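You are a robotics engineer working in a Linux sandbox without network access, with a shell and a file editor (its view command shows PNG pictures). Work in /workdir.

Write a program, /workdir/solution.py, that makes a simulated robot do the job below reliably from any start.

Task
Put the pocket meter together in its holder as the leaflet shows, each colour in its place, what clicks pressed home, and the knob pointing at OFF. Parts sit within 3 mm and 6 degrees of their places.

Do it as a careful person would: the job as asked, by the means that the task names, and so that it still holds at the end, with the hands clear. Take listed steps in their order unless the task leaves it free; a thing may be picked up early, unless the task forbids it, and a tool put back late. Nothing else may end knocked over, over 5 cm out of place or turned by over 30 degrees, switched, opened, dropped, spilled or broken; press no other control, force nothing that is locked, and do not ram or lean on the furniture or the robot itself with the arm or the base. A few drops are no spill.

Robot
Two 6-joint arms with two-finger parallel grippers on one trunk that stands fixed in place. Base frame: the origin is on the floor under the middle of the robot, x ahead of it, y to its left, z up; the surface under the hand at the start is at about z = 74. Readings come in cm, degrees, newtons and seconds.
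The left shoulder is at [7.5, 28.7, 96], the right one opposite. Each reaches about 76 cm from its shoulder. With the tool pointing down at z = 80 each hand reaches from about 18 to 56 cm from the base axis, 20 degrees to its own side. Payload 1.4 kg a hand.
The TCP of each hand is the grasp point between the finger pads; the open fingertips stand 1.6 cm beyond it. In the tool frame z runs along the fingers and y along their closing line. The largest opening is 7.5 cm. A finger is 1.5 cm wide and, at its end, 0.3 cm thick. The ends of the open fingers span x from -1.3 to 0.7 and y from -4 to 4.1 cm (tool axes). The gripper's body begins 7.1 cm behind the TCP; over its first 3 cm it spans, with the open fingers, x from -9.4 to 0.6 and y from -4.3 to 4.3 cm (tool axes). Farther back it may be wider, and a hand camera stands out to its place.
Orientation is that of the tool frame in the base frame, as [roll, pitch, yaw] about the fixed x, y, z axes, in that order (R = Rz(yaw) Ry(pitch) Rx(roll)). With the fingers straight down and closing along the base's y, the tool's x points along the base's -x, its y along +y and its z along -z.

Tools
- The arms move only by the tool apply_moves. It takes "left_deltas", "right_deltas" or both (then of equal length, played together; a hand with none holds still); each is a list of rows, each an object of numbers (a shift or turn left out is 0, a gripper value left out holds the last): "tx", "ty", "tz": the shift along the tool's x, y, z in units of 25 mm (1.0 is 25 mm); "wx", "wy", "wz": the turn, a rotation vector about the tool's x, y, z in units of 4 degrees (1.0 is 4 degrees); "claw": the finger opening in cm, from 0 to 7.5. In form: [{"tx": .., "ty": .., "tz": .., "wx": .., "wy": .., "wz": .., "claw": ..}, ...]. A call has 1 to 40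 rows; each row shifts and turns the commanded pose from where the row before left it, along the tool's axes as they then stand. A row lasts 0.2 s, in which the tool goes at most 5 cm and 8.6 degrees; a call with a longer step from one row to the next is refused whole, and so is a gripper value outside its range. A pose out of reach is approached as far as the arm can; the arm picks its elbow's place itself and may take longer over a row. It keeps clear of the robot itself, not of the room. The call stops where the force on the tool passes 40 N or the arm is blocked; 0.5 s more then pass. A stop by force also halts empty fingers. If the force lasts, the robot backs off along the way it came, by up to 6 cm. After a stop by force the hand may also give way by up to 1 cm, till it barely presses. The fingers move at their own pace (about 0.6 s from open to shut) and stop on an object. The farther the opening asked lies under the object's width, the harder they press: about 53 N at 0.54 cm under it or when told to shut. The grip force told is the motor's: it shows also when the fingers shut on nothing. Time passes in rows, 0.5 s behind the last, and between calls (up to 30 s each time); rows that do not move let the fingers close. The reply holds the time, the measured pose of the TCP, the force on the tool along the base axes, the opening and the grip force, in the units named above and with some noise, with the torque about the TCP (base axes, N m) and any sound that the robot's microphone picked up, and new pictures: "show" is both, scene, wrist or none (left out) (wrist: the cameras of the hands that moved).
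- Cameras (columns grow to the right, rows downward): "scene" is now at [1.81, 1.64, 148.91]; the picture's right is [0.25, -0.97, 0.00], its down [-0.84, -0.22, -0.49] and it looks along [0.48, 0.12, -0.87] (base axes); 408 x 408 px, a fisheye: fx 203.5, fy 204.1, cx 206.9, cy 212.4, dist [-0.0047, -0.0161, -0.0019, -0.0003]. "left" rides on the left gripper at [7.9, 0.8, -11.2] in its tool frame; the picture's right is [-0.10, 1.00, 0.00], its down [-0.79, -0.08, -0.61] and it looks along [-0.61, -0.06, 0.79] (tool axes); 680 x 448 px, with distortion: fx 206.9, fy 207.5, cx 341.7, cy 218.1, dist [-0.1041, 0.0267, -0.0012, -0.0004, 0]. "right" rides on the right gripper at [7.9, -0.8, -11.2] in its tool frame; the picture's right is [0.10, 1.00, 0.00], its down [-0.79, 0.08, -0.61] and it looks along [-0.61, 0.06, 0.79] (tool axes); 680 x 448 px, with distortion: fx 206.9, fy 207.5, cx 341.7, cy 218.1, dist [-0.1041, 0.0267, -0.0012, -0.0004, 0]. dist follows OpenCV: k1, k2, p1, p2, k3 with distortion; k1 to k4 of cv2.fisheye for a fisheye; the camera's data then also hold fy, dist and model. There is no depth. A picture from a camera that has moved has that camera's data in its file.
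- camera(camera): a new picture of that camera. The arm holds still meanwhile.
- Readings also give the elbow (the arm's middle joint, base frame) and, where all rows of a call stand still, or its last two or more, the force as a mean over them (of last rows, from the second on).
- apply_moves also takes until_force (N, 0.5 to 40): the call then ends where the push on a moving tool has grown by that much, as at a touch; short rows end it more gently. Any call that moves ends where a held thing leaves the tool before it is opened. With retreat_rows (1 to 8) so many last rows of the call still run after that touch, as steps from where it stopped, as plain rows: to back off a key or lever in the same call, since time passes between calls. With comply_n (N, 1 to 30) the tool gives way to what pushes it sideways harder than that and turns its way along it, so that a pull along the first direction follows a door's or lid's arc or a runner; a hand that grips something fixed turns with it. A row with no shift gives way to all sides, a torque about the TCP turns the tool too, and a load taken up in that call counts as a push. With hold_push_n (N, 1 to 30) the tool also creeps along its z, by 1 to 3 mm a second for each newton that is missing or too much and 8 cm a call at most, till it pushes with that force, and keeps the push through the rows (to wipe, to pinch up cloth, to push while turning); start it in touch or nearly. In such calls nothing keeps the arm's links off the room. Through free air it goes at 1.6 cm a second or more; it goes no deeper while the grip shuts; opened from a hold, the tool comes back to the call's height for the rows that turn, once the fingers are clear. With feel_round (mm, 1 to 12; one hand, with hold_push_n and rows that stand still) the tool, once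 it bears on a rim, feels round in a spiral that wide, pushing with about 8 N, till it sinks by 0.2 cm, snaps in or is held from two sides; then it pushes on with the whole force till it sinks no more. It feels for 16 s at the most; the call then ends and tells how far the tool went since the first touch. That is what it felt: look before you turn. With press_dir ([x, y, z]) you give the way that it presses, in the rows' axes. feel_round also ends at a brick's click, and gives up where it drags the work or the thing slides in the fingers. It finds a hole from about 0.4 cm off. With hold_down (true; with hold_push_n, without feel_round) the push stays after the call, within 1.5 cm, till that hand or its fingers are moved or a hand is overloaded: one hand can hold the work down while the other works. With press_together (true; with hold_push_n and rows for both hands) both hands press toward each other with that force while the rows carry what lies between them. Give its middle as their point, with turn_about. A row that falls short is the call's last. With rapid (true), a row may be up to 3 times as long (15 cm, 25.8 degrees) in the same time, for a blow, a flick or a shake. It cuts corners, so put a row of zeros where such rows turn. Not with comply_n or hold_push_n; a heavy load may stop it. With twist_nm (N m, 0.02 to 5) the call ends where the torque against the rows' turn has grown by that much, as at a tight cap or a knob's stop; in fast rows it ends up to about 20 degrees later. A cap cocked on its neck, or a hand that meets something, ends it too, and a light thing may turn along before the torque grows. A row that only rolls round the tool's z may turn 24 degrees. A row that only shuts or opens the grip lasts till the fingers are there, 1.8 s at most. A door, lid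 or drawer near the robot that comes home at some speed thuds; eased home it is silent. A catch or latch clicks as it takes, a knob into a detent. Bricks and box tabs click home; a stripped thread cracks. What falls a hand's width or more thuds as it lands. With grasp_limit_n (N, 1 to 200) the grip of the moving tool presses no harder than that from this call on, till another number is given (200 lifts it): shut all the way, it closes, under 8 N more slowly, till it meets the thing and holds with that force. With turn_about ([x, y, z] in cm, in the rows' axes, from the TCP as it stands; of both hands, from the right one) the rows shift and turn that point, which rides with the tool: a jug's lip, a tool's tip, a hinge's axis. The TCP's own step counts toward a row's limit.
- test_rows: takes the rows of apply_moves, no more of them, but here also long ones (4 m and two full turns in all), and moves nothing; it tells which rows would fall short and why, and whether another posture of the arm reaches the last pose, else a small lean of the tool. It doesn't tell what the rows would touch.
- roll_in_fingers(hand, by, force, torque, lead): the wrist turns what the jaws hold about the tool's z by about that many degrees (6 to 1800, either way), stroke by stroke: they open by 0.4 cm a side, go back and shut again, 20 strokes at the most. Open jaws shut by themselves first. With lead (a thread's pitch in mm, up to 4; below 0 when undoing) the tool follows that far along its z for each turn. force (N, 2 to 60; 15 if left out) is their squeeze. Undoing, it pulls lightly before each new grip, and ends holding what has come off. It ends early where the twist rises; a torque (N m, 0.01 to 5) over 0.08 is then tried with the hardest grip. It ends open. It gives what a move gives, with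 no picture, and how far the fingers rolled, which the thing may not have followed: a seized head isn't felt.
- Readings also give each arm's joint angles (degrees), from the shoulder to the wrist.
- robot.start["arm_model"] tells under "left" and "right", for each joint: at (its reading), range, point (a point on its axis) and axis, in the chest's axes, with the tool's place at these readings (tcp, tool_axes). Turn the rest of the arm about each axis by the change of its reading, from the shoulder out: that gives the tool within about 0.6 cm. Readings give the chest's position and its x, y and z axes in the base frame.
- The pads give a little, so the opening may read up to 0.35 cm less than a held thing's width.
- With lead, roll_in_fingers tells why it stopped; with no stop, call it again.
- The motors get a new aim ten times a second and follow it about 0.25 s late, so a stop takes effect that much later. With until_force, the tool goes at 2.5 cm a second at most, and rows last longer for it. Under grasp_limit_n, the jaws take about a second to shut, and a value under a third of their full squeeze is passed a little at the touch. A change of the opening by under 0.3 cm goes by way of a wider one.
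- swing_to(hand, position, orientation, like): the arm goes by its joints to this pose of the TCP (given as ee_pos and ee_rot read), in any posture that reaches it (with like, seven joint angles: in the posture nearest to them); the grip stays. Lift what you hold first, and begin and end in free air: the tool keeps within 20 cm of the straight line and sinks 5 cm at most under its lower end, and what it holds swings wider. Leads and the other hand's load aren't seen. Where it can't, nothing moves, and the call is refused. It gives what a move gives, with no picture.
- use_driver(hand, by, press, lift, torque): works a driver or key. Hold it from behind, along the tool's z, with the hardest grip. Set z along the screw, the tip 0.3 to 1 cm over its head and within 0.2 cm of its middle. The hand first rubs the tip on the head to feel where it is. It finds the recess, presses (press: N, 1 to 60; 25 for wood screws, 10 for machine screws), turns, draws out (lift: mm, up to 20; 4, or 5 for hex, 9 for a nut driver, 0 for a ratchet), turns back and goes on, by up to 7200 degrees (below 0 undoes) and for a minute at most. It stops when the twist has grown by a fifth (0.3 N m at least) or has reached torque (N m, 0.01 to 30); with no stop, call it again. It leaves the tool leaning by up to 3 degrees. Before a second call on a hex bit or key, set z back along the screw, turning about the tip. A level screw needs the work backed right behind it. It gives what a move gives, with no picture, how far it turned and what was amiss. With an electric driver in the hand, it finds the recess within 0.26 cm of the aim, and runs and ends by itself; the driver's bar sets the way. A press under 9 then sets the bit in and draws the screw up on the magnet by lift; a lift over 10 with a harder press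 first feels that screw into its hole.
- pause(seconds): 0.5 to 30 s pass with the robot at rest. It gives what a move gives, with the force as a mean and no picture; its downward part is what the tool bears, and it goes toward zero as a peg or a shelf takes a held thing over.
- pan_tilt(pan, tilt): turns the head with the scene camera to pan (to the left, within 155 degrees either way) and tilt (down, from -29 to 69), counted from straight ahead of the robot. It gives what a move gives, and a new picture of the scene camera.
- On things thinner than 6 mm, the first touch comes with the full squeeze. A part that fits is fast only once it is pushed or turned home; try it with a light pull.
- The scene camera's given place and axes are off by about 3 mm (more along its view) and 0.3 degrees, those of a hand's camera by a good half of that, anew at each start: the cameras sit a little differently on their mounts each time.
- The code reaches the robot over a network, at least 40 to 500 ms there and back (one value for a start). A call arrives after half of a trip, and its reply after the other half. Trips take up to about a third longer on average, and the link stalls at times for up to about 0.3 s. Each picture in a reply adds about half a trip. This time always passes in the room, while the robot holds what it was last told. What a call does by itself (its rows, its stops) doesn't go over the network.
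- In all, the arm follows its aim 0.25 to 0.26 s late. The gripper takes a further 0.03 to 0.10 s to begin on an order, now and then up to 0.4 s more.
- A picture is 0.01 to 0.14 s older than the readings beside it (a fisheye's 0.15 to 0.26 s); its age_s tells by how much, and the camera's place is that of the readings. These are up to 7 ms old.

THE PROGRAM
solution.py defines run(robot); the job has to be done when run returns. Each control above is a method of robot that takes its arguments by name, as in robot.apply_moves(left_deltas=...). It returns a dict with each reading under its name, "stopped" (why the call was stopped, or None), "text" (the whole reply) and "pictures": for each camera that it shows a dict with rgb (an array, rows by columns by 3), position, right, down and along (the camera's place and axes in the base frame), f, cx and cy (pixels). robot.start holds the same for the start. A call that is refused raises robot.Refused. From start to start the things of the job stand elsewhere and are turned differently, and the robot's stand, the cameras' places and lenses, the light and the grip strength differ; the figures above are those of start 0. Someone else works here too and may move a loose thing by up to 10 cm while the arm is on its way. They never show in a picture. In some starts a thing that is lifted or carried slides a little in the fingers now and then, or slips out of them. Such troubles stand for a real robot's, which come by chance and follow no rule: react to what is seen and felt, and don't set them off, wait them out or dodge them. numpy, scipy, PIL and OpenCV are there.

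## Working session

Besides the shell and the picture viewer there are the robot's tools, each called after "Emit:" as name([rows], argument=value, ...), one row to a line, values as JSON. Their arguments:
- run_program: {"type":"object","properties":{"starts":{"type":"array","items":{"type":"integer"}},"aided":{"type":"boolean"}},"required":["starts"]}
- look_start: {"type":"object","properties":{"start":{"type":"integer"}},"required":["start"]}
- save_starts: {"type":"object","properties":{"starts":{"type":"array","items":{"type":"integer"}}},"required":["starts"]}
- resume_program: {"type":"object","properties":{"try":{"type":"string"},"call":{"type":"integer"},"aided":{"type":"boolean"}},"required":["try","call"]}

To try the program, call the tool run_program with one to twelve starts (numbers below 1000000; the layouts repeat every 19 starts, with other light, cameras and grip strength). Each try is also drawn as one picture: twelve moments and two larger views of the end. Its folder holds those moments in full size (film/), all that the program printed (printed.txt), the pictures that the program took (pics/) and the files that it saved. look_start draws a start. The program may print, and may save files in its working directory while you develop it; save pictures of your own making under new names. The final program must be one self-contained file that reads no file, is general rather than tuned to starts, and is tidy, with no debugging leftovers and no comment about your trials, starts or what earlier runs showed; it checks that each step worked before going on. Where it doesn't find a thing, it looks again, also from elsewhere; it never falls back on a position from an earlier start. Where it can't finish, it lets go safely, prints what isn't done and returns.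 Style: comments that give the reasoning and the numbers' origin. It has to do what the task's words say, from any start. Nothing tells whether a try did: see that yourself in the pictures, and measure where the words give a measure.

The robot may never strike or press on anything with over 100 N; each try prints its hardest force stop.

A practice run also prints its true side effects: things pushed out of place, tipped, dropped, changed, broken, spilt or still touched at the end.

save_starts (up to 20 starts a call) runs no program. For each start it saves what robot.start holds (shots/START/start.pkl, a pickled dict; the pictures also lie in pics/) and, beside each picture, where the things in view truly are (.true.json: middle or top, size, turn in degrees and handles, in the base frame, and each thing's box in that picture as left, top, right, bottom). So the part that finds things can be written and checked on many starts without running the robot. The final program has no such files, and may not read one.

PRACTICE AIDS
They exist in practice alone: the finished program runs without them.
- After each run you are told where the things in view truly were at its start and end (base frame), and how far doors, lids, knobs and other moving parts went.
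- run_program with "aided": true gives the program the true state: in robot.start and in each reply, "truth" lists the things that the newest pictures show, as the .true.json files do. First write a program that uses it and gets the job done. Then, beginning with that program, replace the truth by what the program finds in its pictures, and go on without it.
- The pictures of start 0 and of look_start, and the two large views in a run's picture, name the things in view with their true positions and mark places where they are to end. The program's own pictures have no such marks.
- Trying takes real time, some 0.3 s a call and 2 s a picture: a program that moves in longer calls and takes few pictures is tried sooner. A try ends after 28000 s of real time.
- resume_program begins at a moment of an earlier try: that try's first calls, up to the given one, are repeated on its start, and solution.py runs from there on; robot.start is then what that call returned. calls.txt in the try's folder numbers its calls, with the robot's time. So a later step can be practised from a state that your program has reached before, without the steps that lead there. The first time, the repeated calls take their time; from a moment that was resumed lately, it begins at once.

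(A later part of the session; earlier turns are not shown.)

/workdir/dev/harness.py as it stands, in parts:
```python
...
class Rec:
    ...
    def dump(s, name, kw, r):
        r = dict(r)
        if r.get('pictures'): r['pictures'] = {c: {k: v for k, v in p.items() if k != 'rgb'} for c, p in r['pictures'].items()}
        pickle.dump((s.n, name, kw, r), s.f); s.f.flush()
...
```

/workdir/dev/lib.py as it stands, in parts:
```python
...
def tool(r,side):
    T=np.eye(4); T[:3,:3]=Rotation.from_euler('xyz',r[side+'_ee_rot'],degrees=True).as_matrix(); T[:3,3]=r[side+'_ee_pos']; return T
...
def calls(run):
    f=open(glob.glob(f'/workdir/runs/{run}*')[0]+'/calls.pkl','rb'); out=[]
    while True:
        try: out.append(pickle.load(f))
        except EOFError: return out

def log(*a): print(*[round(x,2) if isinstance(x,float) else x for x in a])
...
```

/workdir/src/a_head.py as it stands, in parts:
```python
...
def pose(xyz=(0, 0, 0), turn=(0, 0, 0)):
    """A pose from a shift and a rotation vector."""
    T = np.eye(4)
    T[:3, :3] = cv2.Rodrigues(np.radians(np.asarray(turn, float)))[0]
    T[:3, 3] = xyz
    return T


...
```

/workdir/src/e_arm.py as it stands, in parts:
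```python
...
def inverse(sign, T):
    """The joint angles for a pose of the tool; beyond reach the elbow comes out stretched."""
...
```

```bash
cd /workdir && cat > dev/cmds.py <<'E'
exec(open('/workdir/dev/lib.py').read())
def history(run):
    """per moving call: n, side, t, list of commanded q per row, q read before, q read after"""
    out=[]; aim={}; last={}
    for n,name,kw,r in calls(run):
        if 'left_ee_pos' not in r: continue
        q={s:inverse(1 if s=='left' else -1,tool(r,s)) for s in('left','right')}
        if name=='swing_to':
            T=np.eye(4); T[:3,:3]=Rotation.from_euler('xyz',kw['orientation'],degrees=True).as_matrix(); T[:3,3]=kw['position']; aim[kw['hand']]=T
        if name=='apply_moves':
            s='left' if 'left_deltas' in kw else 'right'; sg=1 if s=='left' else -1
            if aim.get(s) is not None:
                qs=[inverse(sg,aim[s])]
                for w in kw[s+'_deltas']:
                    aim[s]=aim[s]@pose(2.5*np.array([w['tx'],w['ty'],w['tz']]),4*np.array([w['wx'],w['wy'],w['wz']])); qs.append(inverse(sg,aim[s]))
                if 'hold_push_n' in kw or r['stopped']: aim[s]=None
                else: out.append(dict(n=n,side=s,t=r['t'],cmd=np.array(qs),q0=last[s],q1=q[s],run=run,F=r[s+'_contact_force']))
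        last=q
    return out
def tagged(run):
    tags={}
    for l in open(glob.glob(f'/workdir/runs/{run}*')[0]+'/log.txt'):
        if l.startswith('['):
            n=int(l[1:].split()[0]); tags.setdefault(n,[]).append(l.split(']',1)[1].split()[0])
    h=history(run)
    for c in h: c['tags']=tags.get(c['n'],[])
    return h
E
cat > /tmp/v.py <<'E'
exec(open('/workdir/dev/cmds.py').read())
np.set_printoptions(precision=2)
H=[c for st in (20,21,24,25,26,33) for c in tagged(f'015_start{st}')]
pickle.dump(H,open('/tmp/H.pkl','wb'))
for i,c in enumerate(H):
    if 'down' in c['tags'] and 'hop' in H[i-1]['tags']+H[i-2]['tags'] and 'down' not in H[i-1]['tags'] and c['run'][-2:] in('24','25'):
        print(c['run'][-2:],c['n'],c['side'][0],c['q0'][1:4].round(),'dcmd',c['cmd'][-1]-c['cmd'][0],'dq',c['q1']-c['q0'],'lag0',(c['cmd'][0]-c['q0'])[1:4])
E
python /tmp/v.py | sed -E 's/  */ /g; s/\b0\./\./g'
```

```text
24 26 r [67. 47. 45.] dcmd [-.02 .73 .52 -1.28 .04 .01] dq [ . 1.56 -.23 -.5 .01 -.01] lag0 [ 1.72 .09 -.23]
24 49 l [41. 97. 38.] dcmd [ .01 1.24 .35 -1.61 -.01 .04] dq [ .04 1.4 .37 -1.5 -.07 -.03] lag0 [ 1.47 .52 -.37]
24 74 l [ 37. 101. 26.] dcmd [ .01 1.39 .55 -1.87 -.04 -.02] dq [ .07 1.63 .05 -1.4 .1 .04] lag0 [ 1.39 .33 -.26]
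24 99 l [61. 57. 56.] dcmd [-.08 .61 .66 -1.18 -. -.03] dq [ .01 .81 .68 -1. .14 .15] lag0 [ 1.39 .39 -.21]
24 122 l [55. 69. 50.] dcmd [-.05 .58 .72 -1.47 .06 -.01] dq [ .03 .12 1.06 -1.75 .05 .09] lag0 [ 1.24 .44 -.38]
24 145 l [44. 91. 21.] dcmd [-.08 1.19 .46 -1.76 -.09 -.03] dq [-. 1.34 .34 -1.98 -.05 .08] lag0 [ 1.41 .32 -.53]
24 171 l [ 38. 103. 15.] dcmd [-.02 1.17 .55 -1.69 -.05 -.06] dq [ .04 1.04 .63 -1.37 -.01 .05] lag0 [ 1.15 .91 -.58]
24 195 l [60. 59. 45.] dcmd [-.03 .81 .96 -1.76 -.04 -.05] dq [ .09 .95 .98 -1.73 .08 -.01] lag0 [ 1.25 1.09 -.69]
24 222 r [60. 61. 35.] dcmd [-.1 .81 .86 -1.68 -.1 -.13] dq [ .05 .47 1.02 -1.78 .06 .03] lag0 [ 1.39 1.06 -.95]
24 250 l [ 35. 109. 11.] dcmd [-.02 1.7 .46 -2.08 .03 -.04] dq [ .02 1.62 .47 -1.99 .01 .02] lag0 [ 1.19 .69 -.51]
24 280 l [ 38. 100. 26.] dcmd [ .01 1.4 .44 -1.83 -.01 .03] dq [ .04 1.69 .05 -1.55 .08 .13] lag0 [ 1.41 .48 -.39]
24 307 r [56. 66. 43.] dcmd [ . 1.07 .47 -1.38 .05 .05] dq [ .01 1.34 -.28 -.84 .01 .04] lag0 [ 1.54 .12 -.21]
24 332 l [66. 49. 29.] dcmd [-.04 1.31 1.48 -2.62 -.03 -.05] dq [ .02 1.38 1.14 -2.74 -.05 -.01] lag0 [ 1.63 .89 -.96]
24 356 l [55. 69. 39.] dcmd [-.05 1.26 .61 -1.71 -.08 .06] dq [ .05 .94 1.2 -2.05 .02 .05] lag0 [ 1.66 .36 -.5 ]
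24 383 l [59. 63. 34.] dcmd [-.02 1.33 .41 -1.64 -.06 .08] dq [ .04 1.38 .19 -1.47 -.02 -.06] lag0 [ 1.82 .11 -.28]
25 20 l [60. 58. 50.] dcmd [ .02 1. .82 -1.79 .01 -.01] dq [ . 1.08 .65 -1.59 .01 -.03] lag0 [ 2. -.05 .01]
25 45 l [ 26. 119. 27.] dcmd [-.07 1.64 .7 -2.33 -.07 -.03] dq [ . 1.8 .86 -2.43 -.02 -.01] lag0 [ 1.34 .55 -.44]
25 71 l [45. 86. 43.] dcmd [-.03 1.41 .82 -2.13 -.02 -.04] dq [ .06 1.69 .71 -2.03 . .11] lag0 [ 1.64 .5 -.35]
25 97 l [39. 97. 38.] dcmd [ .01 1.27 .68 -1.99 -.02 . ] dq [ .05 1.18 .68 -1.98 .04 .13] lag0 [ 1.33 .51 -.32]
25 121 l [65. 48. 57.] dcmd [ .02 .77 1.14 -1.9 .08 -.01] dq [ .16 .69 1.96 -2.35 .3 -.04] lag0 [ 1.42 .26 -.17]
25 141 l [57. 65. 40.] dcmd [-.01 1.1 .52 -1.53 .03 .03] dq [-. .9 .75 -1.54 -.02 -.1 ] lag0 [ 1.64 .2 -.03]
25 163 l [59. 61. 43.] dcmd [ .04 .74 .54 -1.36 .04 .02] dq [ .06 .53 .99 -1.61 .03 .06] lag0 [ 1.56 -.19 .03]
25 193 r [45. 91. 17.] dcmd [-.03 1.48 .41 -1.86 -.01 -.06] dq [ .03 1.66 .24 -1.68 -.02 -.02] lag0 [ 1.6 .64 -.59]
25 222 l [ 29. 115. 27.] dcmd [-.1 1.74 .6 -2.26 -.11 -.09] dq [ . 1.84 .42 -2.03 -.02 -.01] lag0 [ 1.26 .53 -.35]
25 244 r [ 37. 103. 20.] dcmd [ .1 1.11 .27 -1.35 .09 .09] dq [ .16 1.35 .14 -1.09 .17 .12] lag0 [ 1.37 .48 -.23]
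25 267 l [45. 88. 38.] dcmd [-.03 1.54 .41 -1.75 -. -.05] dq [ .07 1.83 .22 -1.65 .05 .06] lag0 [ 1.59 .22 -.17]
25 293 l [58. 64. 49.] dcmd [-.02 .84 .47 -1.36 .01 -.06] dq [ .01 .96 .11 -1.26 .01 .01] lag0 [ 1.33 .45 -.36]
```

```bash
cd /workdir; wc -l src/*.py dev/*.py dev/*.sh; cat src/a_head.py src/e_arm.py
```

```text
    65 src/a_head.py
    78 src/b_solids.py
   164 src/c_models.py
   293 src/d_vision.py
   256 src/e_arm.py
   207 src/f_bench.py
   184 src/g_plan.py
   224 src/h_job.py
    92 dev/base.py
    66 dev/bundle.py
   147 dev/c_models_old.py
    27 dev/cmds.py
    30 dev/colours.py
   194 dev/d_vision_old.py
    17 dev/e1.py
    25 dev/e2.py
    16 dev/e3.py
    24 dev/e4.py
    27 dev/e5.py
    49 dev/e6.py
    12 dev/e7.py
    35 dev/e8.py
    24 dev/e9.py
    23 dev/fit004.py
    32 dev/harness.py
    20 dev/ins.py
     5 dev/kin.py
    72 dev/lib.py
    33 dev/main.py
     5 dev/pics.py
    18 dev/show.py
    30 dev/t_plan.py
    35 dev/t_survey.py
    13 dev/th004.py
     3 dev/lg.sh
     3 dev/mk.sh
  2548 total
import itertools

import cv2
import numpy as np
from scipy.linalg import block_diag
from scipy.ndimage import gaussian_filter1d
from scipy.spatial import ConvexHull
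from scipy.spatial.transform import Rotation


# ---------------------------------------------------------------- poses (4 x 4; cm and degrees)

def pose(xyz=(0, 0, 0), turn=(0, 0, 0)):
    """A pose from a shift and a rotation vector."""
    T = np.eye(4)
    T[:3, :3] = cv2.Rodrigues(np.radians(np.asarray(turn, float)))[0]
    T[:3, 3] = xyz
    return T


def flat(x, y, z, yaw=0.0):
    return pose((x, y, z), (0, 0, yaw))


def inv(T):
    out = np.eye(4)
    out[:3, :3] = T[:3, :3].T
    out[:3, 3] = -T[:3, :3].T @ T[:3, 3]
    return out


def apply(T, points):
    return np.asarray(points, float) @ T[:3, :3].T + T[:3, 3]


def rotvec(R):
    return np.degrees(Rotation.from_matrix(R[:3, :3]).as_rotvec())


def gap(T, ref):
    """How T lies from ref: shift and rotation vector, both along the common frame's axes."""
    return np.r_[T[:3, 3] - ref[:3, 3], rotvec(T[:3, :3] @ ref[:3, :3].T)]


def nudge(T, step):
    """The inverse of gap: T shifted, and turned about its own origin."""
    out = pose(T[:3, 3] + step[:3], step[3:])
    out[:3, :3] = out[:3, :3] @ T[:3, :3]
    return out


def yaw_of(T):
    return np.degrees(np.arctan2(T[1, 0] - T[0, 1], T[0, 0] + T[1, 1]))


def tilt_of(T):
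    return np.degrees(np.arccos(np.clip(T[2, 2], -1, 1)))


def wrap(angle, period=360.0):
    return (angle + period / 2) % period - period / 2


def norm(v):
    return float(np.linalg.norm(v))


# ---------------------------------------------------------------- the arms
# Six joints: shoulder pan and lift, elbow, wrist pitch, yaw and roll. Lengths and ranges are those
# of robot.start['arm_model'], but the elbow is kept 14 degrees short of stretched.

LIMITS = np.array([(-148, 173), (-88, 118), (28, 175), (-88, 88), (2, 178), (-118, 118)], float)
UPPER_ARM, FOREARM, BEND = 26.4, np.hypot(24.5, 6.0), np.arctan2(6.0, 24.5)
WRIST_TO_TOOL = pose((0, 0, 0), (0, 90, 0)) @ pose((4.4, 0, 16.63))

# Measured on the arms, in degrees: how far friction leaves each motor behind its command, by how
# many rows of its speed it trails beyond the common delay, and its stiffness (N cm a degree).
FRICTION = np.array([0.45, 1.5, 1.2, 0.7, 0.7, 0.7])
TRAILING = np.array([0, 0, 0, 0.7, 0.7, 0.7])
STIFFNESS = np.array([140, 140, 140, 17.5, 17.5, 17.5])
DOWNWARD = np.array([1, 1, 1, -1, 1, 1])        # how the joints turn at the end of a hop
WIND_UP = np.array([1.0, 1.5, 1.2, 1.8, 1.5, 1.5])      # its least run-up: more than play and doubt about friction

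# What sets the true hand apart from its readings: the motors' zeros (6), a shift of the whole arm
# (3), the gears' play (6), and a rest that holds only near the posture where it was seen (6).
ERRORS = np.r_[np.zeros(9), 0.4, 0.15, 0.1, 0.1, 0.2, 0.17, np.zeros(6)]
REST = np.array([0.12, 0.12, 0.12, 0.25, 0.25, 0.25])
ERROR_SIZES = np.r_[np.full(6, 2.0), np.full(3, 1.0), np.full(6, 0.1), REST]


def shoulder(sign):
    return np.array([6.0, 30.0 * sign, 96.0])


def forward(sign, q):
    pitch = q[1] + q[2] - 90 + q[3]
    a, b, c = np.radians(q[1]), np.radians(q[1] + q[2]) - BEND, np.radians(pitch)
    out = 2 + UPPER_ARM * np.sin(a) + FOREARM * np.sin(b) + 7.4 * np.cos(c)
    up = UPPER_ARM * np.cos(a) + FOREARM * np.cos(b) - 7.4 * np.sin(c)
    return (flat(*shoulder(sign), -sign * q[0]) @ pose((out, 0, up), (0, pitch, 0))
            @ flat(0, 0, 0, sign * (q[4] - 90)) @ pose(turn=(-sign * q[5], 0, 0)) @ WRIST_TO_TOOL)


def inverse(sign, T):
    """The joint angles for a pose of the tool; beyond reach the elbow comes out stretched."""
    wrist = T @ inv(WRIST_TO_TOOL)
    x, y, z = wrist[:3, 3] - shoulder(sign)
    pan = np.degrees(np.arctan2(y, x))
    M = flat(0, 0, 0, -pan) @ wrist
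    pitch, yaw, roll = np.arctan2(-M[2, 0], M[0, 0]), np.arcsin(np.clip(M[1, 0], -1, 1)), np.arctan2(-M[1, 2], M[1, 1])
    out, up = np.hypot(x, y) - 2 - 7.4 * np.cos(pitch), z + 7.4 * np.sin(pitch)
    fold = np.arccos(np.clip((out ** 2 + up ** 2 - UPPER_ARM ** 2 - FOREARM ** 2) / (2 * UPPER_ARM * FOREARM), -1, 1))
    lift = np.arctan2(out, up) - np.arctan2(FOREARM * np.sin(fold), UPPER_ARM + FOREARM * np.cos(fold))
    return np.r_[-sign * pan, np.degrees([lift, fold + BEND, pitch + np.pi / 2 - lift - fold - BEND,
                                         np.pi / 2 + sign * yaw, -sign * roll])]


def hand(xyz, yaw=0.0, lean=0.0):
    """A pose of the tool: fingers down, tips leaning out towards yaw, the camera on the other side."""
    return flat(*xyz, yaw) @ pose(turn=(0, 180 - lean, 0))


def hand_bodies(width):
    return [(SHAPES[side], flat(0, side * width / 2, 0)) for side in SIDES] + [(SHAPES['palm'], np.eye(4))]


def raised(T, by):
    return flat(0, 0, by) @ T


def eased(count):
    """Shares of a way, for a move that starts and ends gently."""
    s = np.arange(1, count + 1) / count
    return s - 0.6 * np.sin(2 * np.pi * s) / (2 * np.pi)


class Interrupted(Exception):
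    """A move ended early: the hand met something or lost its load."""


class Arm:
    """One arm. Poses that go in and out are true ones, as far as its camera has taught it."""

    def __init__(self, robot, side):
        self.robot, self.side, self.sign = robot, side, 1 if side == 'left' else -1
        self.errors, self.spread = ERRORS.copy(), np.diag(ERROR_SIZES ** 2)
        self.trim = np.zeros(6)         # what friction costs beyond FRICTION at the end of a hop
        self.way = np.zeros(6)          # in which sense each joint turned last
        self.held = self.grip = None    # the thing in the fingers, and its pose in the tool's frame
        self.snapped = False            # whether a part has been heard to click home
        self.take(robot.start)
        self.aim, self.goal, self.seen_at = self.read, self.q, self.q
        self.aim_known = False
        self.mount = self.find_mount(View(robot.start['pictures'][side]))

    def find_mount(self, view):
        """The camera's pose in the tool's frame, corrected by where the fingers show."""
        view.T = inv(self.read) @ view.T
        fingers = [Thing(side, flat(0, side * self.width / 2, 0)) for side in SIDES]
        backdrop = Thing('table', pose((0, 0, 12), (180, 0, 0)))
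        adjust(view, fingers, [Thing('palm', np.eye(4)), backdrop], (view.T, 0.2 ** 2 * np.eye(6)))
        log('mount', self.side, view.T[:3, 3], mean_score(fingers))  #DBG
        return view.T

    def bodies(self):
        """Hand and load in the tool's frame."""
        return hand_bodies(self.width) + ([(self.held.shape, self.grip)] if self.held else [])

    def take(self, reply):
        self.read = pose(reply[self.side + '_ee_pos'])
        self.read[:3, :3] = Rotation.from_euler('xyz', reply[self.side + '_ee_rot'], degrees=True).as_matrix()
        self.q = inverse(self.sign, self.read)
        self.width = reply[self.side + '_gripper_width']
        self.reply = reply
        return reply

    # ---- readings and true poses

    def fade(self, q):
        return np.exp(-0.5 * (norm(q - self.seen_at) / 20) ** 2)

    def place(self, q=None, errors=None):
        """The tool's true pose."""
        q, errors = self.q if q is None else q, self.errors if errors is None else errors
        T = pose(errors[6:9]) @ forward(self.sign, q + errors[:6] - errors[9:15] * self.way)
        return nudge(T, errors[15:] * self.fade(q))

    def joints(self, T, way=None):
        """The readings at which the tool truly has the pose T."""
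        slack = self.errors[9:15] * (self.way if way is None else way) - self.errors[:6]
        T = pose(-self.errors[6:9]) @ T
        return inverse(self.sign, nudge(T, -self.errors[15:] * self.fade(inverse(self.sign, T) + slack))) + slack

    def room(self, T):
        """Degrees left to the nearest joint limit. None are left where the hand's camera would
        come into the space that the robot keeps free round its stand (x < 19.3, z < 88.5 as read)."""
        q = self.joints(T)
        x, _, z = (forward(self.sign, q) @ self.mount)[:3, 3]
        return min((q - LIMITS[:, 0]).min(), (LIMITS[:, 1] - q).min()) if x > 20.5 or z > 90 else -1.0

    def expect_camera(self):
        """The camera's pose and its covariance, as the first half of a Kalman step."""
        keep = np.r_[np.ones(15), np.full(6, self.fade(self.q))]
        self.errors, self.spread = self.errors * keep, self.spread * np.outer(keep, keep)
        self.spread[15:, 15:] += np.diag(REST ** 2 * (1.1 - keep[15:] ** 2))
        self.seen_at = self.q
        T = self.place() @ self.mount
        self.effect = np.array([gap(self.place(errors=self.errors + 0.01 * e) @ self.mount, T) / 0.01
                                for e in np.eye(len(self.errors))]).T
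        return T, self.effect @ self.spread @ self.effect.T

    def learn(self, T, spread):
        """The second half: takes in where a picture puts the camera."""
        expected = self.effect @ self.spread @ self.effect.T
        gain = self.spread @ self.effect.T @ np.linalg.inv(expected)
        for _ in range(2):
            self.errors = self.errors + gain @ gap(T, self.place() @ self.mount)
        self.spread = self.spread - gain @ (expected - spread) @ gain.T

    # ---- moving

    def send(self, aims, claw=None, **options):
        """Commands the tool through poses (as read), one a row, or more where a step is too long."""
        rows = []
        for aim in aims:
            step = gap(aim, self.aim)
            count = int(max(norm(step[:3]) / 4.8, norm(step[3:]) / 8.3)) + 1
            for _ in range(count):
                local = np.r_[step[:3] @ self.aim[:3, :3] / 2.5, step[3:] @ self.aim[:3, :3] / 4] / count
                rows.append(dict(zip(('tx', 'ty', 'tz', 'wx', 'wy', 'wz'), map(float, local.round(6)))))
                self.aim = nudge(self.aim, step / count)
        if claw is not None:
            rows[0]['claw'] = float(np.clip(claw, 0, 7.5))
        for first in range(0, len(rows), 40):
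            reply = self.take(self.robot.apply_moves(**{self.side + '_deltas': rows[first:first + 40]}, **options))
            self.snapped |= 'snap' in reply.get('heard', '')
            if reply['stopped']:
                self.lose_aim()
                raise Interrupted(reply['stopped'])

    def lose_aim(self):
        """After a call that ended by itself, the command is only known to lie near the tool."""
        self.aim, self.goal, self.aim_known = self.read, self.q, False

    def swing(self, T):
        """Through free air by the robot's own planner; this also tells the command anew."""
        q = self.joints(T)
        aim = forward(self.sign, q)
        angles = Rotation.from_matrix(aim[:3, :3]).as_euler('xyz', degrees=True)
        before = self.q
        self.take(self.robot.swing_to(hand=self.side, position=aim[:3, 3].tolist(), orientation=angles.tolist(),
                                      like=np.insert(q, 2, 0).tolist()))
        self.way = np.clip(self.way + (self.q - before) / 0.1, -1, 1)
        self.aim, self.goal, self.aim_known = aim, self.q, True

    def follow(self, path, still=0, **options):
        """Takes the motors through joint angles, each commanded ahead by what friction will cost."""
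        aims = []
        for q in list(path) + [path[-1]] * still:
            step, self.goal = q - self.goal, q
            self.way = np.clip(self.way + step / 0.1, -1, 1)
            lead = self.way * FRICTION + self.trim * np.maximum(self.way * DOWNWARD, 0) + TRAILING * step
            aims.append(forward(self.sign, q + lead))
        self.send(aims, **options)

    def line(self, start, end, pace=4.0):
        """Joint angles along a straight way, at most `pace` cm a row. The hand turns about the
        upright in the sense that the wrist's range allows, so that a level load stays level."""
        q0, q1 = self.joints(start), self.joints(end)
        between = [forward(self.sign, q0 + s * (q1 - q0)) for s in np.linspace(0, 1, 7)]
        yaw = sum(yaw_of(b @ inv(a)) for a, b in zip(between, between[1:]))
        yaw += wrap(yaw_of(end @ inv(start)) - yaw)
        step = gap(nudge(end, np.array([0, 0, 0, 0, 0, -yaw])), start)
        count = int(1.6 * max(norm(step[:3]) / pace, np.hypot(norm(step[3:]), yaw) / (2 * pace))) + 1
        return [self.joints(nudge(nudge(start, s * step), np.array([0, 0, 0, 0, 0, s * yaw]))) for s in eased(count)]

    def through(self, poses, pace=4.0, **options):
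        starts = [self.place(self.goal)] + poses
        self.follow([q for a, b in zip(starts, poses) for q in self.line(a, b, pace)], still=1, **options)

    def glide(self, shift, pace=0.5, still=1, **options):
        """A short straight move from the last goal, which leaves the joints alone that it doesn't need."""
        start = self.place(self.goal)
        offset = self.goal - self.joints(start)
        count = int(norm(shift) / pace) + 1
        self.follow([self.joints(pose(np.multiply(shift, s / count)) @ start) + offset for s in range(1, count + 1)],
                    still, **options)

    def hop(self, T, gain=0.8, **options):
        """Comes down on T from a little above, every joint always from the same side. Play and
        friction then repeat, and what the readings miss T by is made good at the next hop."""
        end = self.joints(T, DOWNWARD)
        descent = end - self.joints(raised(T, 1.2), DOWNWARD)
        extra = DOWNWARD * np.maximum(WIND_UP - descent * DOWNWARD, 0)
        # The extra run-up, which goes sideways, is used up before the descent is.
        shares = ((1, 1), (1, 1), (0.9, 0.6), (0.7, 0.25), (0.45, 0.05), (0.25, 0), (0.1, 0), (0, 0))
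        self.follow(self.line(self.place(self.goal), raised(T, 1.2))[:-1]
                    + [end - a * descent - b * extra for a, b in shares], still=3, **options)
        self.trim = np.clip(self.trim + gain * (end - self.q), -2.5, 2.5)
        log('    hop', self.side, self.q, end - self.q, self.trim)  #DBG

    def press(self, force, about):
        """Commands the motors beyond the joint angles `about` by what it takes to push straight down."""
        lever = np.array([forward(self.sign, about + 0.01 * e)[2, 3] for e in np.eye(6)]) - forward(self.sign, about)[2, 3]
        start, end = self.goal, about - force * lever / np.radians(0.01) / STIFFNESS
        self.follow([start + s * (end - start) for s in eased(2 + int(np.abs(end - start).max() / 1.2))], still=2)

    def feel(self, radius, force):
        """Has the robot press straight down and feel round for the hole, within a radius in cm."""
        try:
            self.send([self.aim] * 2, hold_push_n=force, feel_round=10 * radius, press_dir=(-self.read[2, :3]).tolist())
        except Interrupted:
            pass
        self.lose_aim()
        self.way = np.zeros(6)

    def claw(self, width, **options):
        self.send([self.aim], width, **options)

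    def picture(self):
        return View(self.robot.camera(camera=self.side)['pictures'][self.side])
```

```bash
cd /workdir; cat src/g_plan.py
```

```text
# ---------------------------------------------------------------- where each part belongs, and how it is held

class Part:
    """base, seat: the thing that it goes on, and where on that
    entry: how far above its seat it first meets something that it must fit
    point, depth: its spot between the pads, and how far the fingertips reach below that
    widths: its width for each yaw of the hand that has faces to grip
    shifts: how far along its faces the fingers may be set"""

    def __init__(self, base, seat, entry, point, depth, widths, shifts=(0,)):
        self.base, self.seat, self.entry = base, pose(seat), entry
        self.point, self.depth, self.widths, self.shifts = point, depth, widths, shifts

    def tool(self, yaw, lean, shift):
        """The tool's pose in the part's frame. The more it leans, the nearer the part lies to the
        fingertips' lower corner, so that the pads still cover it."""
        x = 0.008 * lean
        drop = (0.6 - abs(x)) * abs(np.sin(np.radians(lean)))
        z = FINGER[0, 0] - (self.depth - drop) / np.cos(np.radians(lean))
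        return flat(*self.point, yaw) @ hand((shift, 0, 0), 0, lean) @ pose((-x, 0, -z))


def all_round(diameter):
    return dict.fromkeys(range(0, 360, 15), diameter)


# In the leaflet's order, with its colours and sides.
PARTS = {
    'battery': Part('holder', (-3.0, 0, 0.81), 2.25, (0, 0, 1.25), 0.55, {0: 4.9, 90: 2.62, 180: 4.9, 270: 2.62}),
    'board': Part('holder', (0, 0, 2.62), 0.45, (0.6, 0, 0.7), 0.4, all_round(0.68)),
    'white fuse': Part('board', (-3.39, 1.3, 0.56), 0.5, (0, 0, 0.31), 0.27, {0: 0.6, 180: 0.6}, (0, -0.12, -0.24, -0.36)),
    'orange fuse': Part('board', (-3.39, -1.3, 0.56), 0.5, (0, 0, 0.31), 0.27, {0: 0.6, 180: 0.6}, (0, -0.12, -0.24, -0.36)),
    'white button': Part('board', (6.6, 1.3, 1.0), 0.56, (0, 0, 0.85), 0.45, all_round(1.08)),
    'black button': Part('board', (6.6, -1.3, 1.0), 0.56, (0, 0, 0.85), 0.45, all_round(1.08)),
    'rotor': Part('board', (0.6, 0, 0.18), 0.95, (0, 0, 0.97), 0.42, all_round(1.55)),
    'display': Part('board', (4.2, 0, 0.16), 0.35, (0, 0, 0.95), 0.35, {0: 4.4, 90: 2.4, 180: 4.4, 270: 2.4}),
    'front shell': Part('holder', (0, 0, 2.8), 0.85, (0, 0, 1.2), 0.6, {0: 6.0, 180: 6.0}),
    'knob': Part('front shell', (0.58, 0, 1.15), 0.65, (0, 0, 1.7), 0.42, {0: 0.9, 90: 2.8, 180: 0.9, 270: 2.8}),
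    'black collar': Part('front shell', (-6.6, 1.3, 1.8), 0.62, (0, 0, 0.65), 0.35, all_round(1.56)),
    'red collar': Part('front shell', (-6.6, -1.3, 1.8), 0.62, (0, 0, 0.65), 0.35, all_round(1.56)),
}
LEANS = (-24, -12, 0, 8, 16, 24, 30, 36)
TRAVEL = TABLE + 7.5        # the finished meter, the tallest thing in the way, stands 6.1 high
RELAY_COST = 12             # what setting a part down on the way counts for, against cramped grips
MARGINS, MARGIN_COSTS = (0, 0.08, 0.16, 0.24, 0.32), (np.inf, 20, 8, 3, 1, 0)
FINGER_POINTS = np.array([(x, y, z) for a, b, count in ((0, 1, 14), (1, 2, 8))
                          for z, x0, x1, y0, y1 in np.linspace(FINGER[a], FINGER[b], count)
                          for x in np.linspace(x0, x1, 9) for y in (y0, y1)])
# Corners of the gripper's body, the camera and the wrist.
HAND_POINTS = np.array([(x, s * y, z) for s in SIDES for x, y, z in
                        ((-9.4, 5.0, -6.5), (0.9, 5.0, -6.5), (-9.4, 6.5, -12), (10.5, 3.0, -9.5), (-9.4, 4.5, -22))])


def symmetries(name):
    return range(0, 360, 15 if name in ROUND else 180 if name in TWO_WAY else 360)


def aloft(T, bodies):
    """The tool's pose raised so that hand and load clear all on the table."""
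    return raised(T, max(0, TRAVEL - min(apply(T @ own, shape.points)[:, 2].min() for shape, own in bodies)))


def outside(thing, points):
    """How far the nearest of some points lies outside a convex thing, at least."""
    planes = thing.shape.solids[0].planes
    return (apply(inv(thing.T), points) @ planes[:, :3].T + planes[:, 3]).max(1).min()


def relief(bodies, xs, ys):
    """Heights above the table over a grid."""
    points = np.stack(np.meshgrid(xs, ys, [0], indexing='ij'), -1).reshape(-1, 3)
    return np.maximum(heights(bodies, points) - TABLE, -9).reshape(len(xs), len(ys))


def round_patch(radius):
    return cv2.getStructuringElement(cv2.MORPH_ELLIPSE, (2 * round(radius) + 1,) * 2)


class Site:
    """A pose of a part, and what it costs to have a hand on it there. The surroundings are kept
    as heights along the part's own upright, since that is the way the fingers come and go."""
    CELL, HALF = 0.08, 80

    def __init__(self, bench, name, T, entry=0.0):
        self.name, self.part, self.T, self.entry = name, PARTS[name], T, entry
        self.leaflet, self.strains, self.squeezes = bench.things.get('leaflet'), {}, {}
        level = flat(0, 0, TABLE) @ inv(T)
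        steps = self.CELL * np.arange(-self.HALF, self.HALF + 1)
        top = relief([(thing.shape, level @ thing.T) for thing in bench.things.values() if thing.name != name], steps, steps)
        self.reliefs = [cv2.dilate(top, round_patch(margin / self.CELL)) + min(margin, 0.1) for margin in MARGINS]

    def cost(self, arm, grip, width):
        """For a grip (yaw, lean, shift), with the fingers so far open."""
        if (arm, grip) not in self.strains:
            self.strains[arm, grip] = self.strain(arm, self.part.tool(*grip))
        if np.isinf(self.strains[arm, grip]):
            return np.inf
        if (grip, width) not in self.squeezes:
            self.squeezes[grip, width] = self.squeeze(self.part.tool(*grip), width)
        return self.strains[arm, grip] + self.squeezes[grip, width]

    def squeeze(self, H, width):
        points = apply(H, np.vstack([(FINGER_POINTS + (0, width / 2, 0)) * (1, side, 1) for side in SIDES]))
        i, j = (points[:, :2] / self.CELL + self.HALF).round().astype(int).clip(0, 2 * self.HALF).T
        return MARGIN_COSTS[sum((points[:, 2] > top[i, j]).all() for top in self.reliefs)]

    def strain(self, arm, H):
        """An arm likes room to its joints' limits and a straight wrist."""
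        T = self.T @ H
        room = arm.room(T)
        if room < 3:
            return np.inf
        room = min(room, arm.room(aloft(T, [(SHAPES[self.name], inv(H))])) + 2)
        corners = apply(T, HAND_POINTS)
        if room < 3 or corners[:, 2].min() < TRAVEL - 2.5 or self.leaflet and outside(self.leaflet, corners) < 1.0:
            return np.inf
        q = arm.joints(T)
        return (max(0, 14 - room) / 4) ** 2 + (q[5] / 70) ** 2 + ((q[4] - 90) / 25) ** 2


class Plan:
    """The cheapest way for one arm to take a part at one site and to put it down at another,
    where it lies turned against them by `turns`. H is the tool's pose in the part's frame."""

    def __init__(self, arms, source, target, turns=(0, 0)):
        part, self.cost, self.target = source.part, np.inf, target
        for arm, lean, shift in itertools.product(arms, LEANS, part.shifts):
            # At about 12 degrees of lean the wrist stands right over the fingertips.
            own = ((lean - 12) / 12) ** 2 + 3 * abs(shift)
            for yaw, width in part.widths.items():
                taking, spare = min((price + source.cost(arm, ((yaw + turns[0]) % 360, lean, shift), width + spare), spare)
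                                    for spare, price in ((1.0, 0), (0.7, 1), (0.4, 4)))
                if own + taking >= self.cost:
                    continue
                putting, spin = min((target.cost(arm, ((yaw + turns[1] + spin) % 360, lean, shift), width + 0.2), spin)
                                    for spin in symmetries(source.name))
                if own + taking + putting < self.cost:
                    self.cost, self.arm, self.H = own + taking + putting, arm, part.tool(yaw, lean, shift)
                    self.spin, self.grip = flat(0, 0, 0, turns[1] + spin), ((yaw + turns[1] + spin) % 360, lean, shift)
                    self.goal = target.T @ self.spin
                    self.width, self.opening = width, width + spare
                    self.info = (arm.side, round(self.cost, 1), 'yaw', round(yaw_of(source.T) + yaw) % 360, round(yaw_of(self.goal) + yaw) % 360, 'lean', lean, spare, shift, self.goal[:3, 3].round(1))  #DBG


def resting_places(bench, name):
    """Free level spots on the table or the parts boards, first those that both arms reach best,
    as (extra cost, site). The knob stands best in its ring; elsewhere it balances on its stem."""
    cell = 0.25
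    xs, ys = np.arange(26, 56, cell), np.arange(-20, 24, cell)
    top = relief(bodies_of([thing for thing in bench.things.values() if thing.name != name]), xs, ys)
    patch = round_patch((np.hypot(*SHAPES[name].size[:2]) / 2 + 0.7) / cell)
    free = (cv2.dilate(top, patch) - cv2.erode(top, patch) < 0.05) & (top > -0.1) & (top < 0.9)
    spots = []
    for i, j in sorted(np.argwhere(free), key=lambda ij: np.hypot(xs[ij[0]] - 39, 0.7 * ys[ij[1]])):
        if len(spots) < 5 and all(np.hypot(xs[i] - x, ys[j] - y) > 5 for x, y, _ in spots):
            spots.append((xs[i], ys[j], TABLE + top[i, j]))
    places = [(10 * (name == 'knob'), Site(bench, name, pose(spot))) for spot in spots]
    in_ring = bench['mat'].T @ pose((*RING, 0.88))
    if name == 'knob' and all(norm(gap(thing.T, in_ring)[:2]) > thing.shape.radius + 1.5
                              for thing in bench.loose() if thing.name != name):
        places.append((0, Site(bench, name, in_ring, 0.68)))
    return places


def make_plan(bench, arms, name):
    """Straight to the seat if that comes easy; else to a place where the part can be taken anew."""
    part = PARTS[name]
    source, seat = Site(bench, name, bench[name].T), Site(bench, name, bench[part.base].T @ part.seat, part.entry)
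    best = Plan(arms, source, seat)
    best.final, least = True, best.cost
    if least > RELAY_COST + 2 and name in ON_MAT:
        for extra, place in resting_places(bench, name):
            for turn in range(0, symmetries(name).step, 15):
                first = Plan(arms, source, place, (0, turn))
                if first.cost + extra + RELAY_COST < least:
                    total = first.cost + extra + RELAY_COST + Plan(arms, place, seat, (turn, 0)).cost
                    if total < least:
                        best, best.final, least = first, False, total
    best.total = least  #DBG
    if np.isinf(least):
        raise Failure('no arm can take it from where it lies')
    return best
```

```bash
cd /workdir; cat src/h_job.py; cat dev/main.py dev/mk.sh
```

```text
# ---------------------------------------------------------------- the job

GRIP_FORCE = 25
HOVER = 1.2                 # fingertips that have come down to this height over their grip touch nothing yet
HOP_GAINS = (0.6, 0.45, 0.35, 0.3, 0.25, 0.25, 0.25, 0.25, 0.25)


class Job:
    def __init__(self, robot):
        self.robot, self.bench = robot, Bench()
        self.arms = self.left, self.right = Arm(robot, 'left'), Arm(robot, 'right')
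        self.active = None

    # ---- getting about

    @staticmethod
    def parked(arm):
        """Out at the arm's own side, clear of the other arm and of the scene camera's view."""
        return hand((24, 48 * arm.sign, 98), 45 * arm.sign)

    def travel(self, arm, T, **options):
        """Up, across, and to a stop above T."""
        here = arm.place(arm.goal)
        up = aloft(here, arm.bodies())
        arm.through([up] * int(norm(gap(up, here)) > 0.3) + [aloft(T, arm.bodies())], **options)

    def use(self, arm):
        if self.active not in (arm, None):
            self.travel(self.active, self.parked(self.active))
        self.active = arm
        return arm

    def view_from(self, arm, point, distance):
        """Looks at a point on the table, or as nearly at it as the arm reaches."""
        towards = np.r_[(point - shoulder(arm.sign))[:2], 0]
        yaw = 0.5 * np.degrees(np.arctan2(towards[1], towards[0]))
        for back, lean in itertools.product(range(0, 30, 4), (10, 15, 20, 25, 30, 35, 5, 0, -5)):
            T = hand(point - back * towards / norm(towards), yaw, lean) @ pose((0, 0, -distance))
            if arm.room(T) > 8 and outside(self.bench['leaflet'], apply(T, HAND_POINTS)) > 3:
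                self.travel(self.use(arm), T, claw=7.5)
                return self.bench.look(arm)
        return None

    # ---- finding things

    def survey(self):
        bench = self.bench
        for arm in self.arms:
            arm.swing(self.parked(arm))
        view = View(self.robot.pan_tilt(pan=12, tilt=60)['pictures']['scene'])
        view.balance(bodies_of(bench.but()), np.array([40, 20, TABLE]))
        holder = bench.things['holder'] = bench.find_furniture(view, 'holder', np.array([45, 8]), 22)
        holder.spread, bench['table'].T = 1e-6 * np.eye(6), holder.T
        for name, offset, reach in (('mat', (-3, -17, 0), 12), ('tray', (-3, 17, 0), 12), ('leaflet', (29, 4, 0), 16)):
            bench.things[name] = bench.find_furniture(view, name, apply(holder.T, offset), reach)
        for arm, support, names in ((self.left, 'tray', ON_TRAY), (self.right, 'mat', ON_MAT)):
            middle = apply(bench[support].T, (0, 0, 1))
            # The first picture shows the holder too, and so teaches the arm where it truly is.
            self.view_from(arm, (middle + holder.T[:3, 3]) / 2, 20)
            for shift in (0, -6, 6):
                view = self.view_from(arm, middle + (shift, 0, 0), 15)
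                for name in names:
                    if view and bench.trust(name) < 1.15:
                        bench.find(view, name, middle, 12.5 if support == 'mat' else 8)
                if min(bench.trust(name) for name in names) >= 1.15:
                    break

    def search(self, name):
        """Looks for a part from above its last place, and then from above all the others."""
        bench = self.bench
        home = bench['tray' if name in ON_TRAY else 'mat'].T
        spots = [bench[name].T[:3, 3] * (1, 1, 0) + (0, 0, TABLE + 1)] if name in bench.things else []
        spots += [apply(home, (x, 0, 1)) for x in (0, -7, 7)] + [apply(bench['holder'].T, (x, 0, 1)) for x in (0, -14)]
        for spot in spots:
            view = self.view_from(self.left if spot[1] > 4 else self.right, spot, 13)
            if bench.trust(name) or view and bench.find(view, name, spot, 12):
                return
        raise Failure('it is nowhere to be seen')

    # ---- taking a part

    def pick(self, name):
        """Takes a part up, and gives the plan for it."""
        bench = self.bench
        for _ in range(6):
            if not bench.trust(name):
                self.search(name)
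            plan, planned = make_plan(bench, self.arms, name), {thing.name: thing.T for thing in bench.loose()}
            log('PLAN', name, plan.final, plan.info)  #DBG
            arm = self.use(plan.arm)
            self.travel(arm, bench[name].T @ plan.H, claw=plan.opening)
            if bench.look(arm) and self.undisturbed(name, planned) and self.reach_for(name, plan, planned) and self.grasp(name, plan):
                return plan
        raise Failure('it could not be gripped')

    def undisturbed(self, name, planned):
        """Whether the part and its neighbours still lie as they did for the plan."""
        bench = self.bench
        if not bench.trust(name):
            return False
        near = [thing for thing in bench.loose() if norm(gap(thing.T, bench[name].T)[:2]) < 6]
        return all(thing.name in planned and norm(gap(thing.T, planned[thing.name]) * (1, 1, 1, 0.05, 0.05, 0.05)) < 0.5
                   for thing in near)

    def reach_for(self, name, plan, planned):
        """Brings the open fingers down round the part."""
        bench, arm = self.bench, plan.arm
        for count, gain in enumerate(HOP_GAINS[:5]):
            arm.hop(bench[name].T @ pose((0, 0, HOVER)) @ plan.H, gain)
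            if count == 0 and not (bench.look(arm) and self.undisturbed(name, planned)):
                return False
            off = apply(inv(bench[name].T) @ arm.place() @ inv(plan.H), PARTS[name].point) - PARTS[name].point
            log('  reach', off, 'trim', arm.trim)  #DBG
            if norm(off[:2]) < 0.12 + 0.02 * count:
                break
        for short in (0.15, 0.0):
            off = apply(inv(bench[name].T) @ arm.place() @ inv(plan.H), PARTS[name].point) - PARTS[name].point
            if off[2] - short > 0.05:
                arm.glide(bench[name].T[:3, 2] * (short - off[2]), still=2)
            log('  down', apply(inv(bench[name].T) @ arm.place() @ inv(plan.H), PARTS[name].point) - PARTS[name].point)  #DBG
        return True

    def grasp(self, name, plan):
        """Shuts the fingers, measures the part in them while it still lies, and lifts it."""
        bench, arm, part = self.bench, plan.arm, PARTS[name]
        arm.claw(0, grasp_limit_n=GRIP_FORCE)
        log('  shut', arm.width, plan.width, arm.reply[arm.side + '_grip_force'])  #DBG
        lying = bench[name].T
        if not plan.width - 0.35 < arm.width < plan.width + 0.2:
            arm.claw(plan.opening)
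            arm.glide(lying[:3, 2] * 2)
            return False
        H = plan.H
        if len(part.widths) > 4:        # a round grip leaves the part's turn as it is
            H = flat(*part.point, yaw_of(inv(lying) @ arm.place() @ inv(H))) @ inv(pose(part.point)) @ H
        # The pads centre the part and set it square; it keeps its place along them.
        slip = gap(inv(arm.place()) @ lying @ H, np.eye(4)) * (1, 0, 1, 0, 1, 0)
        arm.held, arm.grip = bench.things.pop(name), nudge(np.eye(4), slip) @ inv(H)
        view = bench.look(arm)
        if view:
            before = arm.grip
            load = bench.fit_load(view, arm, (0.08, 0.02, 0.03, 0.5, 1, 2 if name == 'board' else 0.5))
            arm.grip, arm.held.score = load.T, load.score
            log('  grip', load.score, load.points, 'slip', slip, 'fit', gap(arm.grip, before), 'dz', gap(arm.place() @ arm.grip, lying))  #DBG
        arm.glide(lying[:3, 2] * 1.5, 0.4, still=0)
        return True

    # ---- putting it down

    def watch_load(self, arm):
        view = self.bench.look(arm)
        if view:
            for sigma in ((1e-3,) * 6, (0.3, 0.03, 0.3, 1, 10, 4)):  #DBG
                load = self.bench.fit_load(view, arm, sigma)  #DBG
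                log('  load', load.score, load.points, gap(load.T, arm.grip), 'w', arm.width)  #DBG
            arm.grip = self.bench.fit_load(view, arm, (0.02, 0.01, 0.01, 0.2, 0.3, 0.5)).T
        return view

    def goal(self, name, plan):
        part = PARTS[name]
        return self.bench[part.base].T @ part.seat @ plan.spin if plan.final else plan.goal

    def astray(self, name, arm, goal):
        """How far the held part is from over its goal, sideways, at its worst corner."""
        corners = [(0, 0, 0)] if name in ROUND else SHAPES[name].size * [(x, y, 0) for x in (-0.5, 0.5) for y in (-0.5, 0.5)]
        return np.linalg.norm((apply(arm.place() @ arm.grip, corners) - apply(goal, corners))[:, :2], axis=1).max()

    def put(self, name, plan):
        bench, arm = self.bench, plan.arm
        self.travel(arm, self.goal(name, plan) @ inv(arm.grip))
        self.watch_load(arm)
        above = plan.target.entry + 0.3
        for count, gain in enumerate(HOP_GAINS[:5]):
            arm.hop(raised(self.goal(name, plan), above) @ inv(arm.grip), gain)
            if count == 0:
                self.watch_load(arm)
            goal = self.goal(name, plan)
            log('  over', self.astray(name, arm, goal), gap(arm.place() @ arm.grip, raised(goal, above)))  #DBG
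            if self.astray(name, arm, goal) < 0.1 + 0.03 * count:
                break
        state = lambda tag: log('  ' + tag, gap(arm.place() @ arm.grip, goal), arm.reply[arm.side + '_contact_force'], arm.width, arm.snapped)
        arm.snapped = False
        arm.glide((0, 0, -gap(arm.place() @ arm.grip, goal)[2]), still=2)
        state('in')
        about = arm.goal
        for force in (5, 10, 15) if plan.final else (2,):
            if not arm.snapped:
                arm.press(force, about)
                state(f'press{force}')
        arm.press(2, about)
        state('rest')
        if plan.final and not arm.snapped:
            t0 = REC.t
            arm.feel(0.3, 25)
            state(f'felt {REC.t - t0:.0f}s')
            log('  text', [l for l in arm.reply['text'].splitlines() if not l.startswith(('left_', 'right_', 'chest', 'head', 't:', 'left j', 'right j'))])
        self.watch_load(arm)
        self.release(plan)
        bench[name].seated = plan.final
        if plan.final:
            bench[name].T = goal
        bench[name].spread = np.diag(np.square((0.05, 0.05, 0.15, 2, 2, 1e-3 if name in ROUND else 2) if plan.final else LYING))
        arm.through([raised(arm.place(arm.goal), 2)])
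        if not arm.aim_known:
            arm.swing(raised(arm.place(), 1.5))
        bench.look(arm)
        log('SEAT', name, arm.snapped, bench[name].score, bench[name].points, gap(bench[name].T, goal))  #DBG

    def release(self, plan):
        arm = plan.arm
        spare = next((s for s in (1.0, 0.7, 0.45) if plan.target.squeeze(plan.target.part.tool(*plan.grip), plan.width + s) <= 3), 0.3)
        thing, thing.T = arm.held, arm.place() @ arm.grip
        arm.held, self.bench.things[thing.name] = None, thing
        arm.claw(plan.width + spare)
        arm.glide((0, 0, 1.2), 0.4, still=0)

    def fit(self, name):
        for _ in range(3):
            plan = self.pick(name)
            self.put(name, plan)
            if plan.final:
                return


def snapshot(job, tag):
    def thing(t): return {k: v for k, v in t.__dict__.items() if k != 'shape'}
    arms = [{k: (thing(v) if k == 'held' and v else v) for k, v in a.__dict__.items() if k not in ('robot', 'reply')} for a in job.arms]
    pickle.dump((REC.n, {k: thing(t) for k, t in job.bench.things.items()}, arms, job.active and job.active.side), open(f'state_{tag}.pkl', 'wb'))
    log('SNAP', tag, 'call', REC.n)
def restore(robot, path):
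    n, things, arms, active = pickle.load(open(path, 'rb'))
    def thing(d):
        t = Thing(d['name'], d['T']); t.__dict__.update(d); return t
    job = Job.__new__(Job); job.robot = robot; robot.n = n; job.bench = Bench(); job.bench.things = {k: thing(d) for k, d in things.items()}
    job.arms = []
    for d in arms:
        a = Arm.__new__(Arm); a.__dict__.update(d); a.robot = robot; a.held = a.held and thing(a.held); job.arms.append(a)
    job.left, job.right = job.arms; job.active = active and getattr(job, active)
    return job
def run(robot):
    global REC
    REC = robot = Rec(robot)
    cfg = json.load(open('/workdir/dev/cfg.json'))
    try:
        if cfg.get('state'): job = restore(robot, cfg['state'])
        else:
            job = Job(robot); job.survey()
        for name in list(PARTS)[:cfg.get('upto', 99)]:
            if name in job.bench.things and job.bench[name].seated: continue
            snapshot(job, name.replace(' ', '_'))
            job.fit(name)
        snapshot(job, 'end')
        job.view_from(job.active, job.bench['holder'].T[:3, 3] + (0, 0, 4), 10)
    except Exception:
        log(traceback.format_exc()); print(traceback.format_exc()[-300:])
#!/bin/bash
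# mk.sh extra.py : development build
cd /workdir; cat src/[a-z]_*.py dev/harness.py "$@" > solution.py; python -m py_compile solution.py && wc -l solution.py
```

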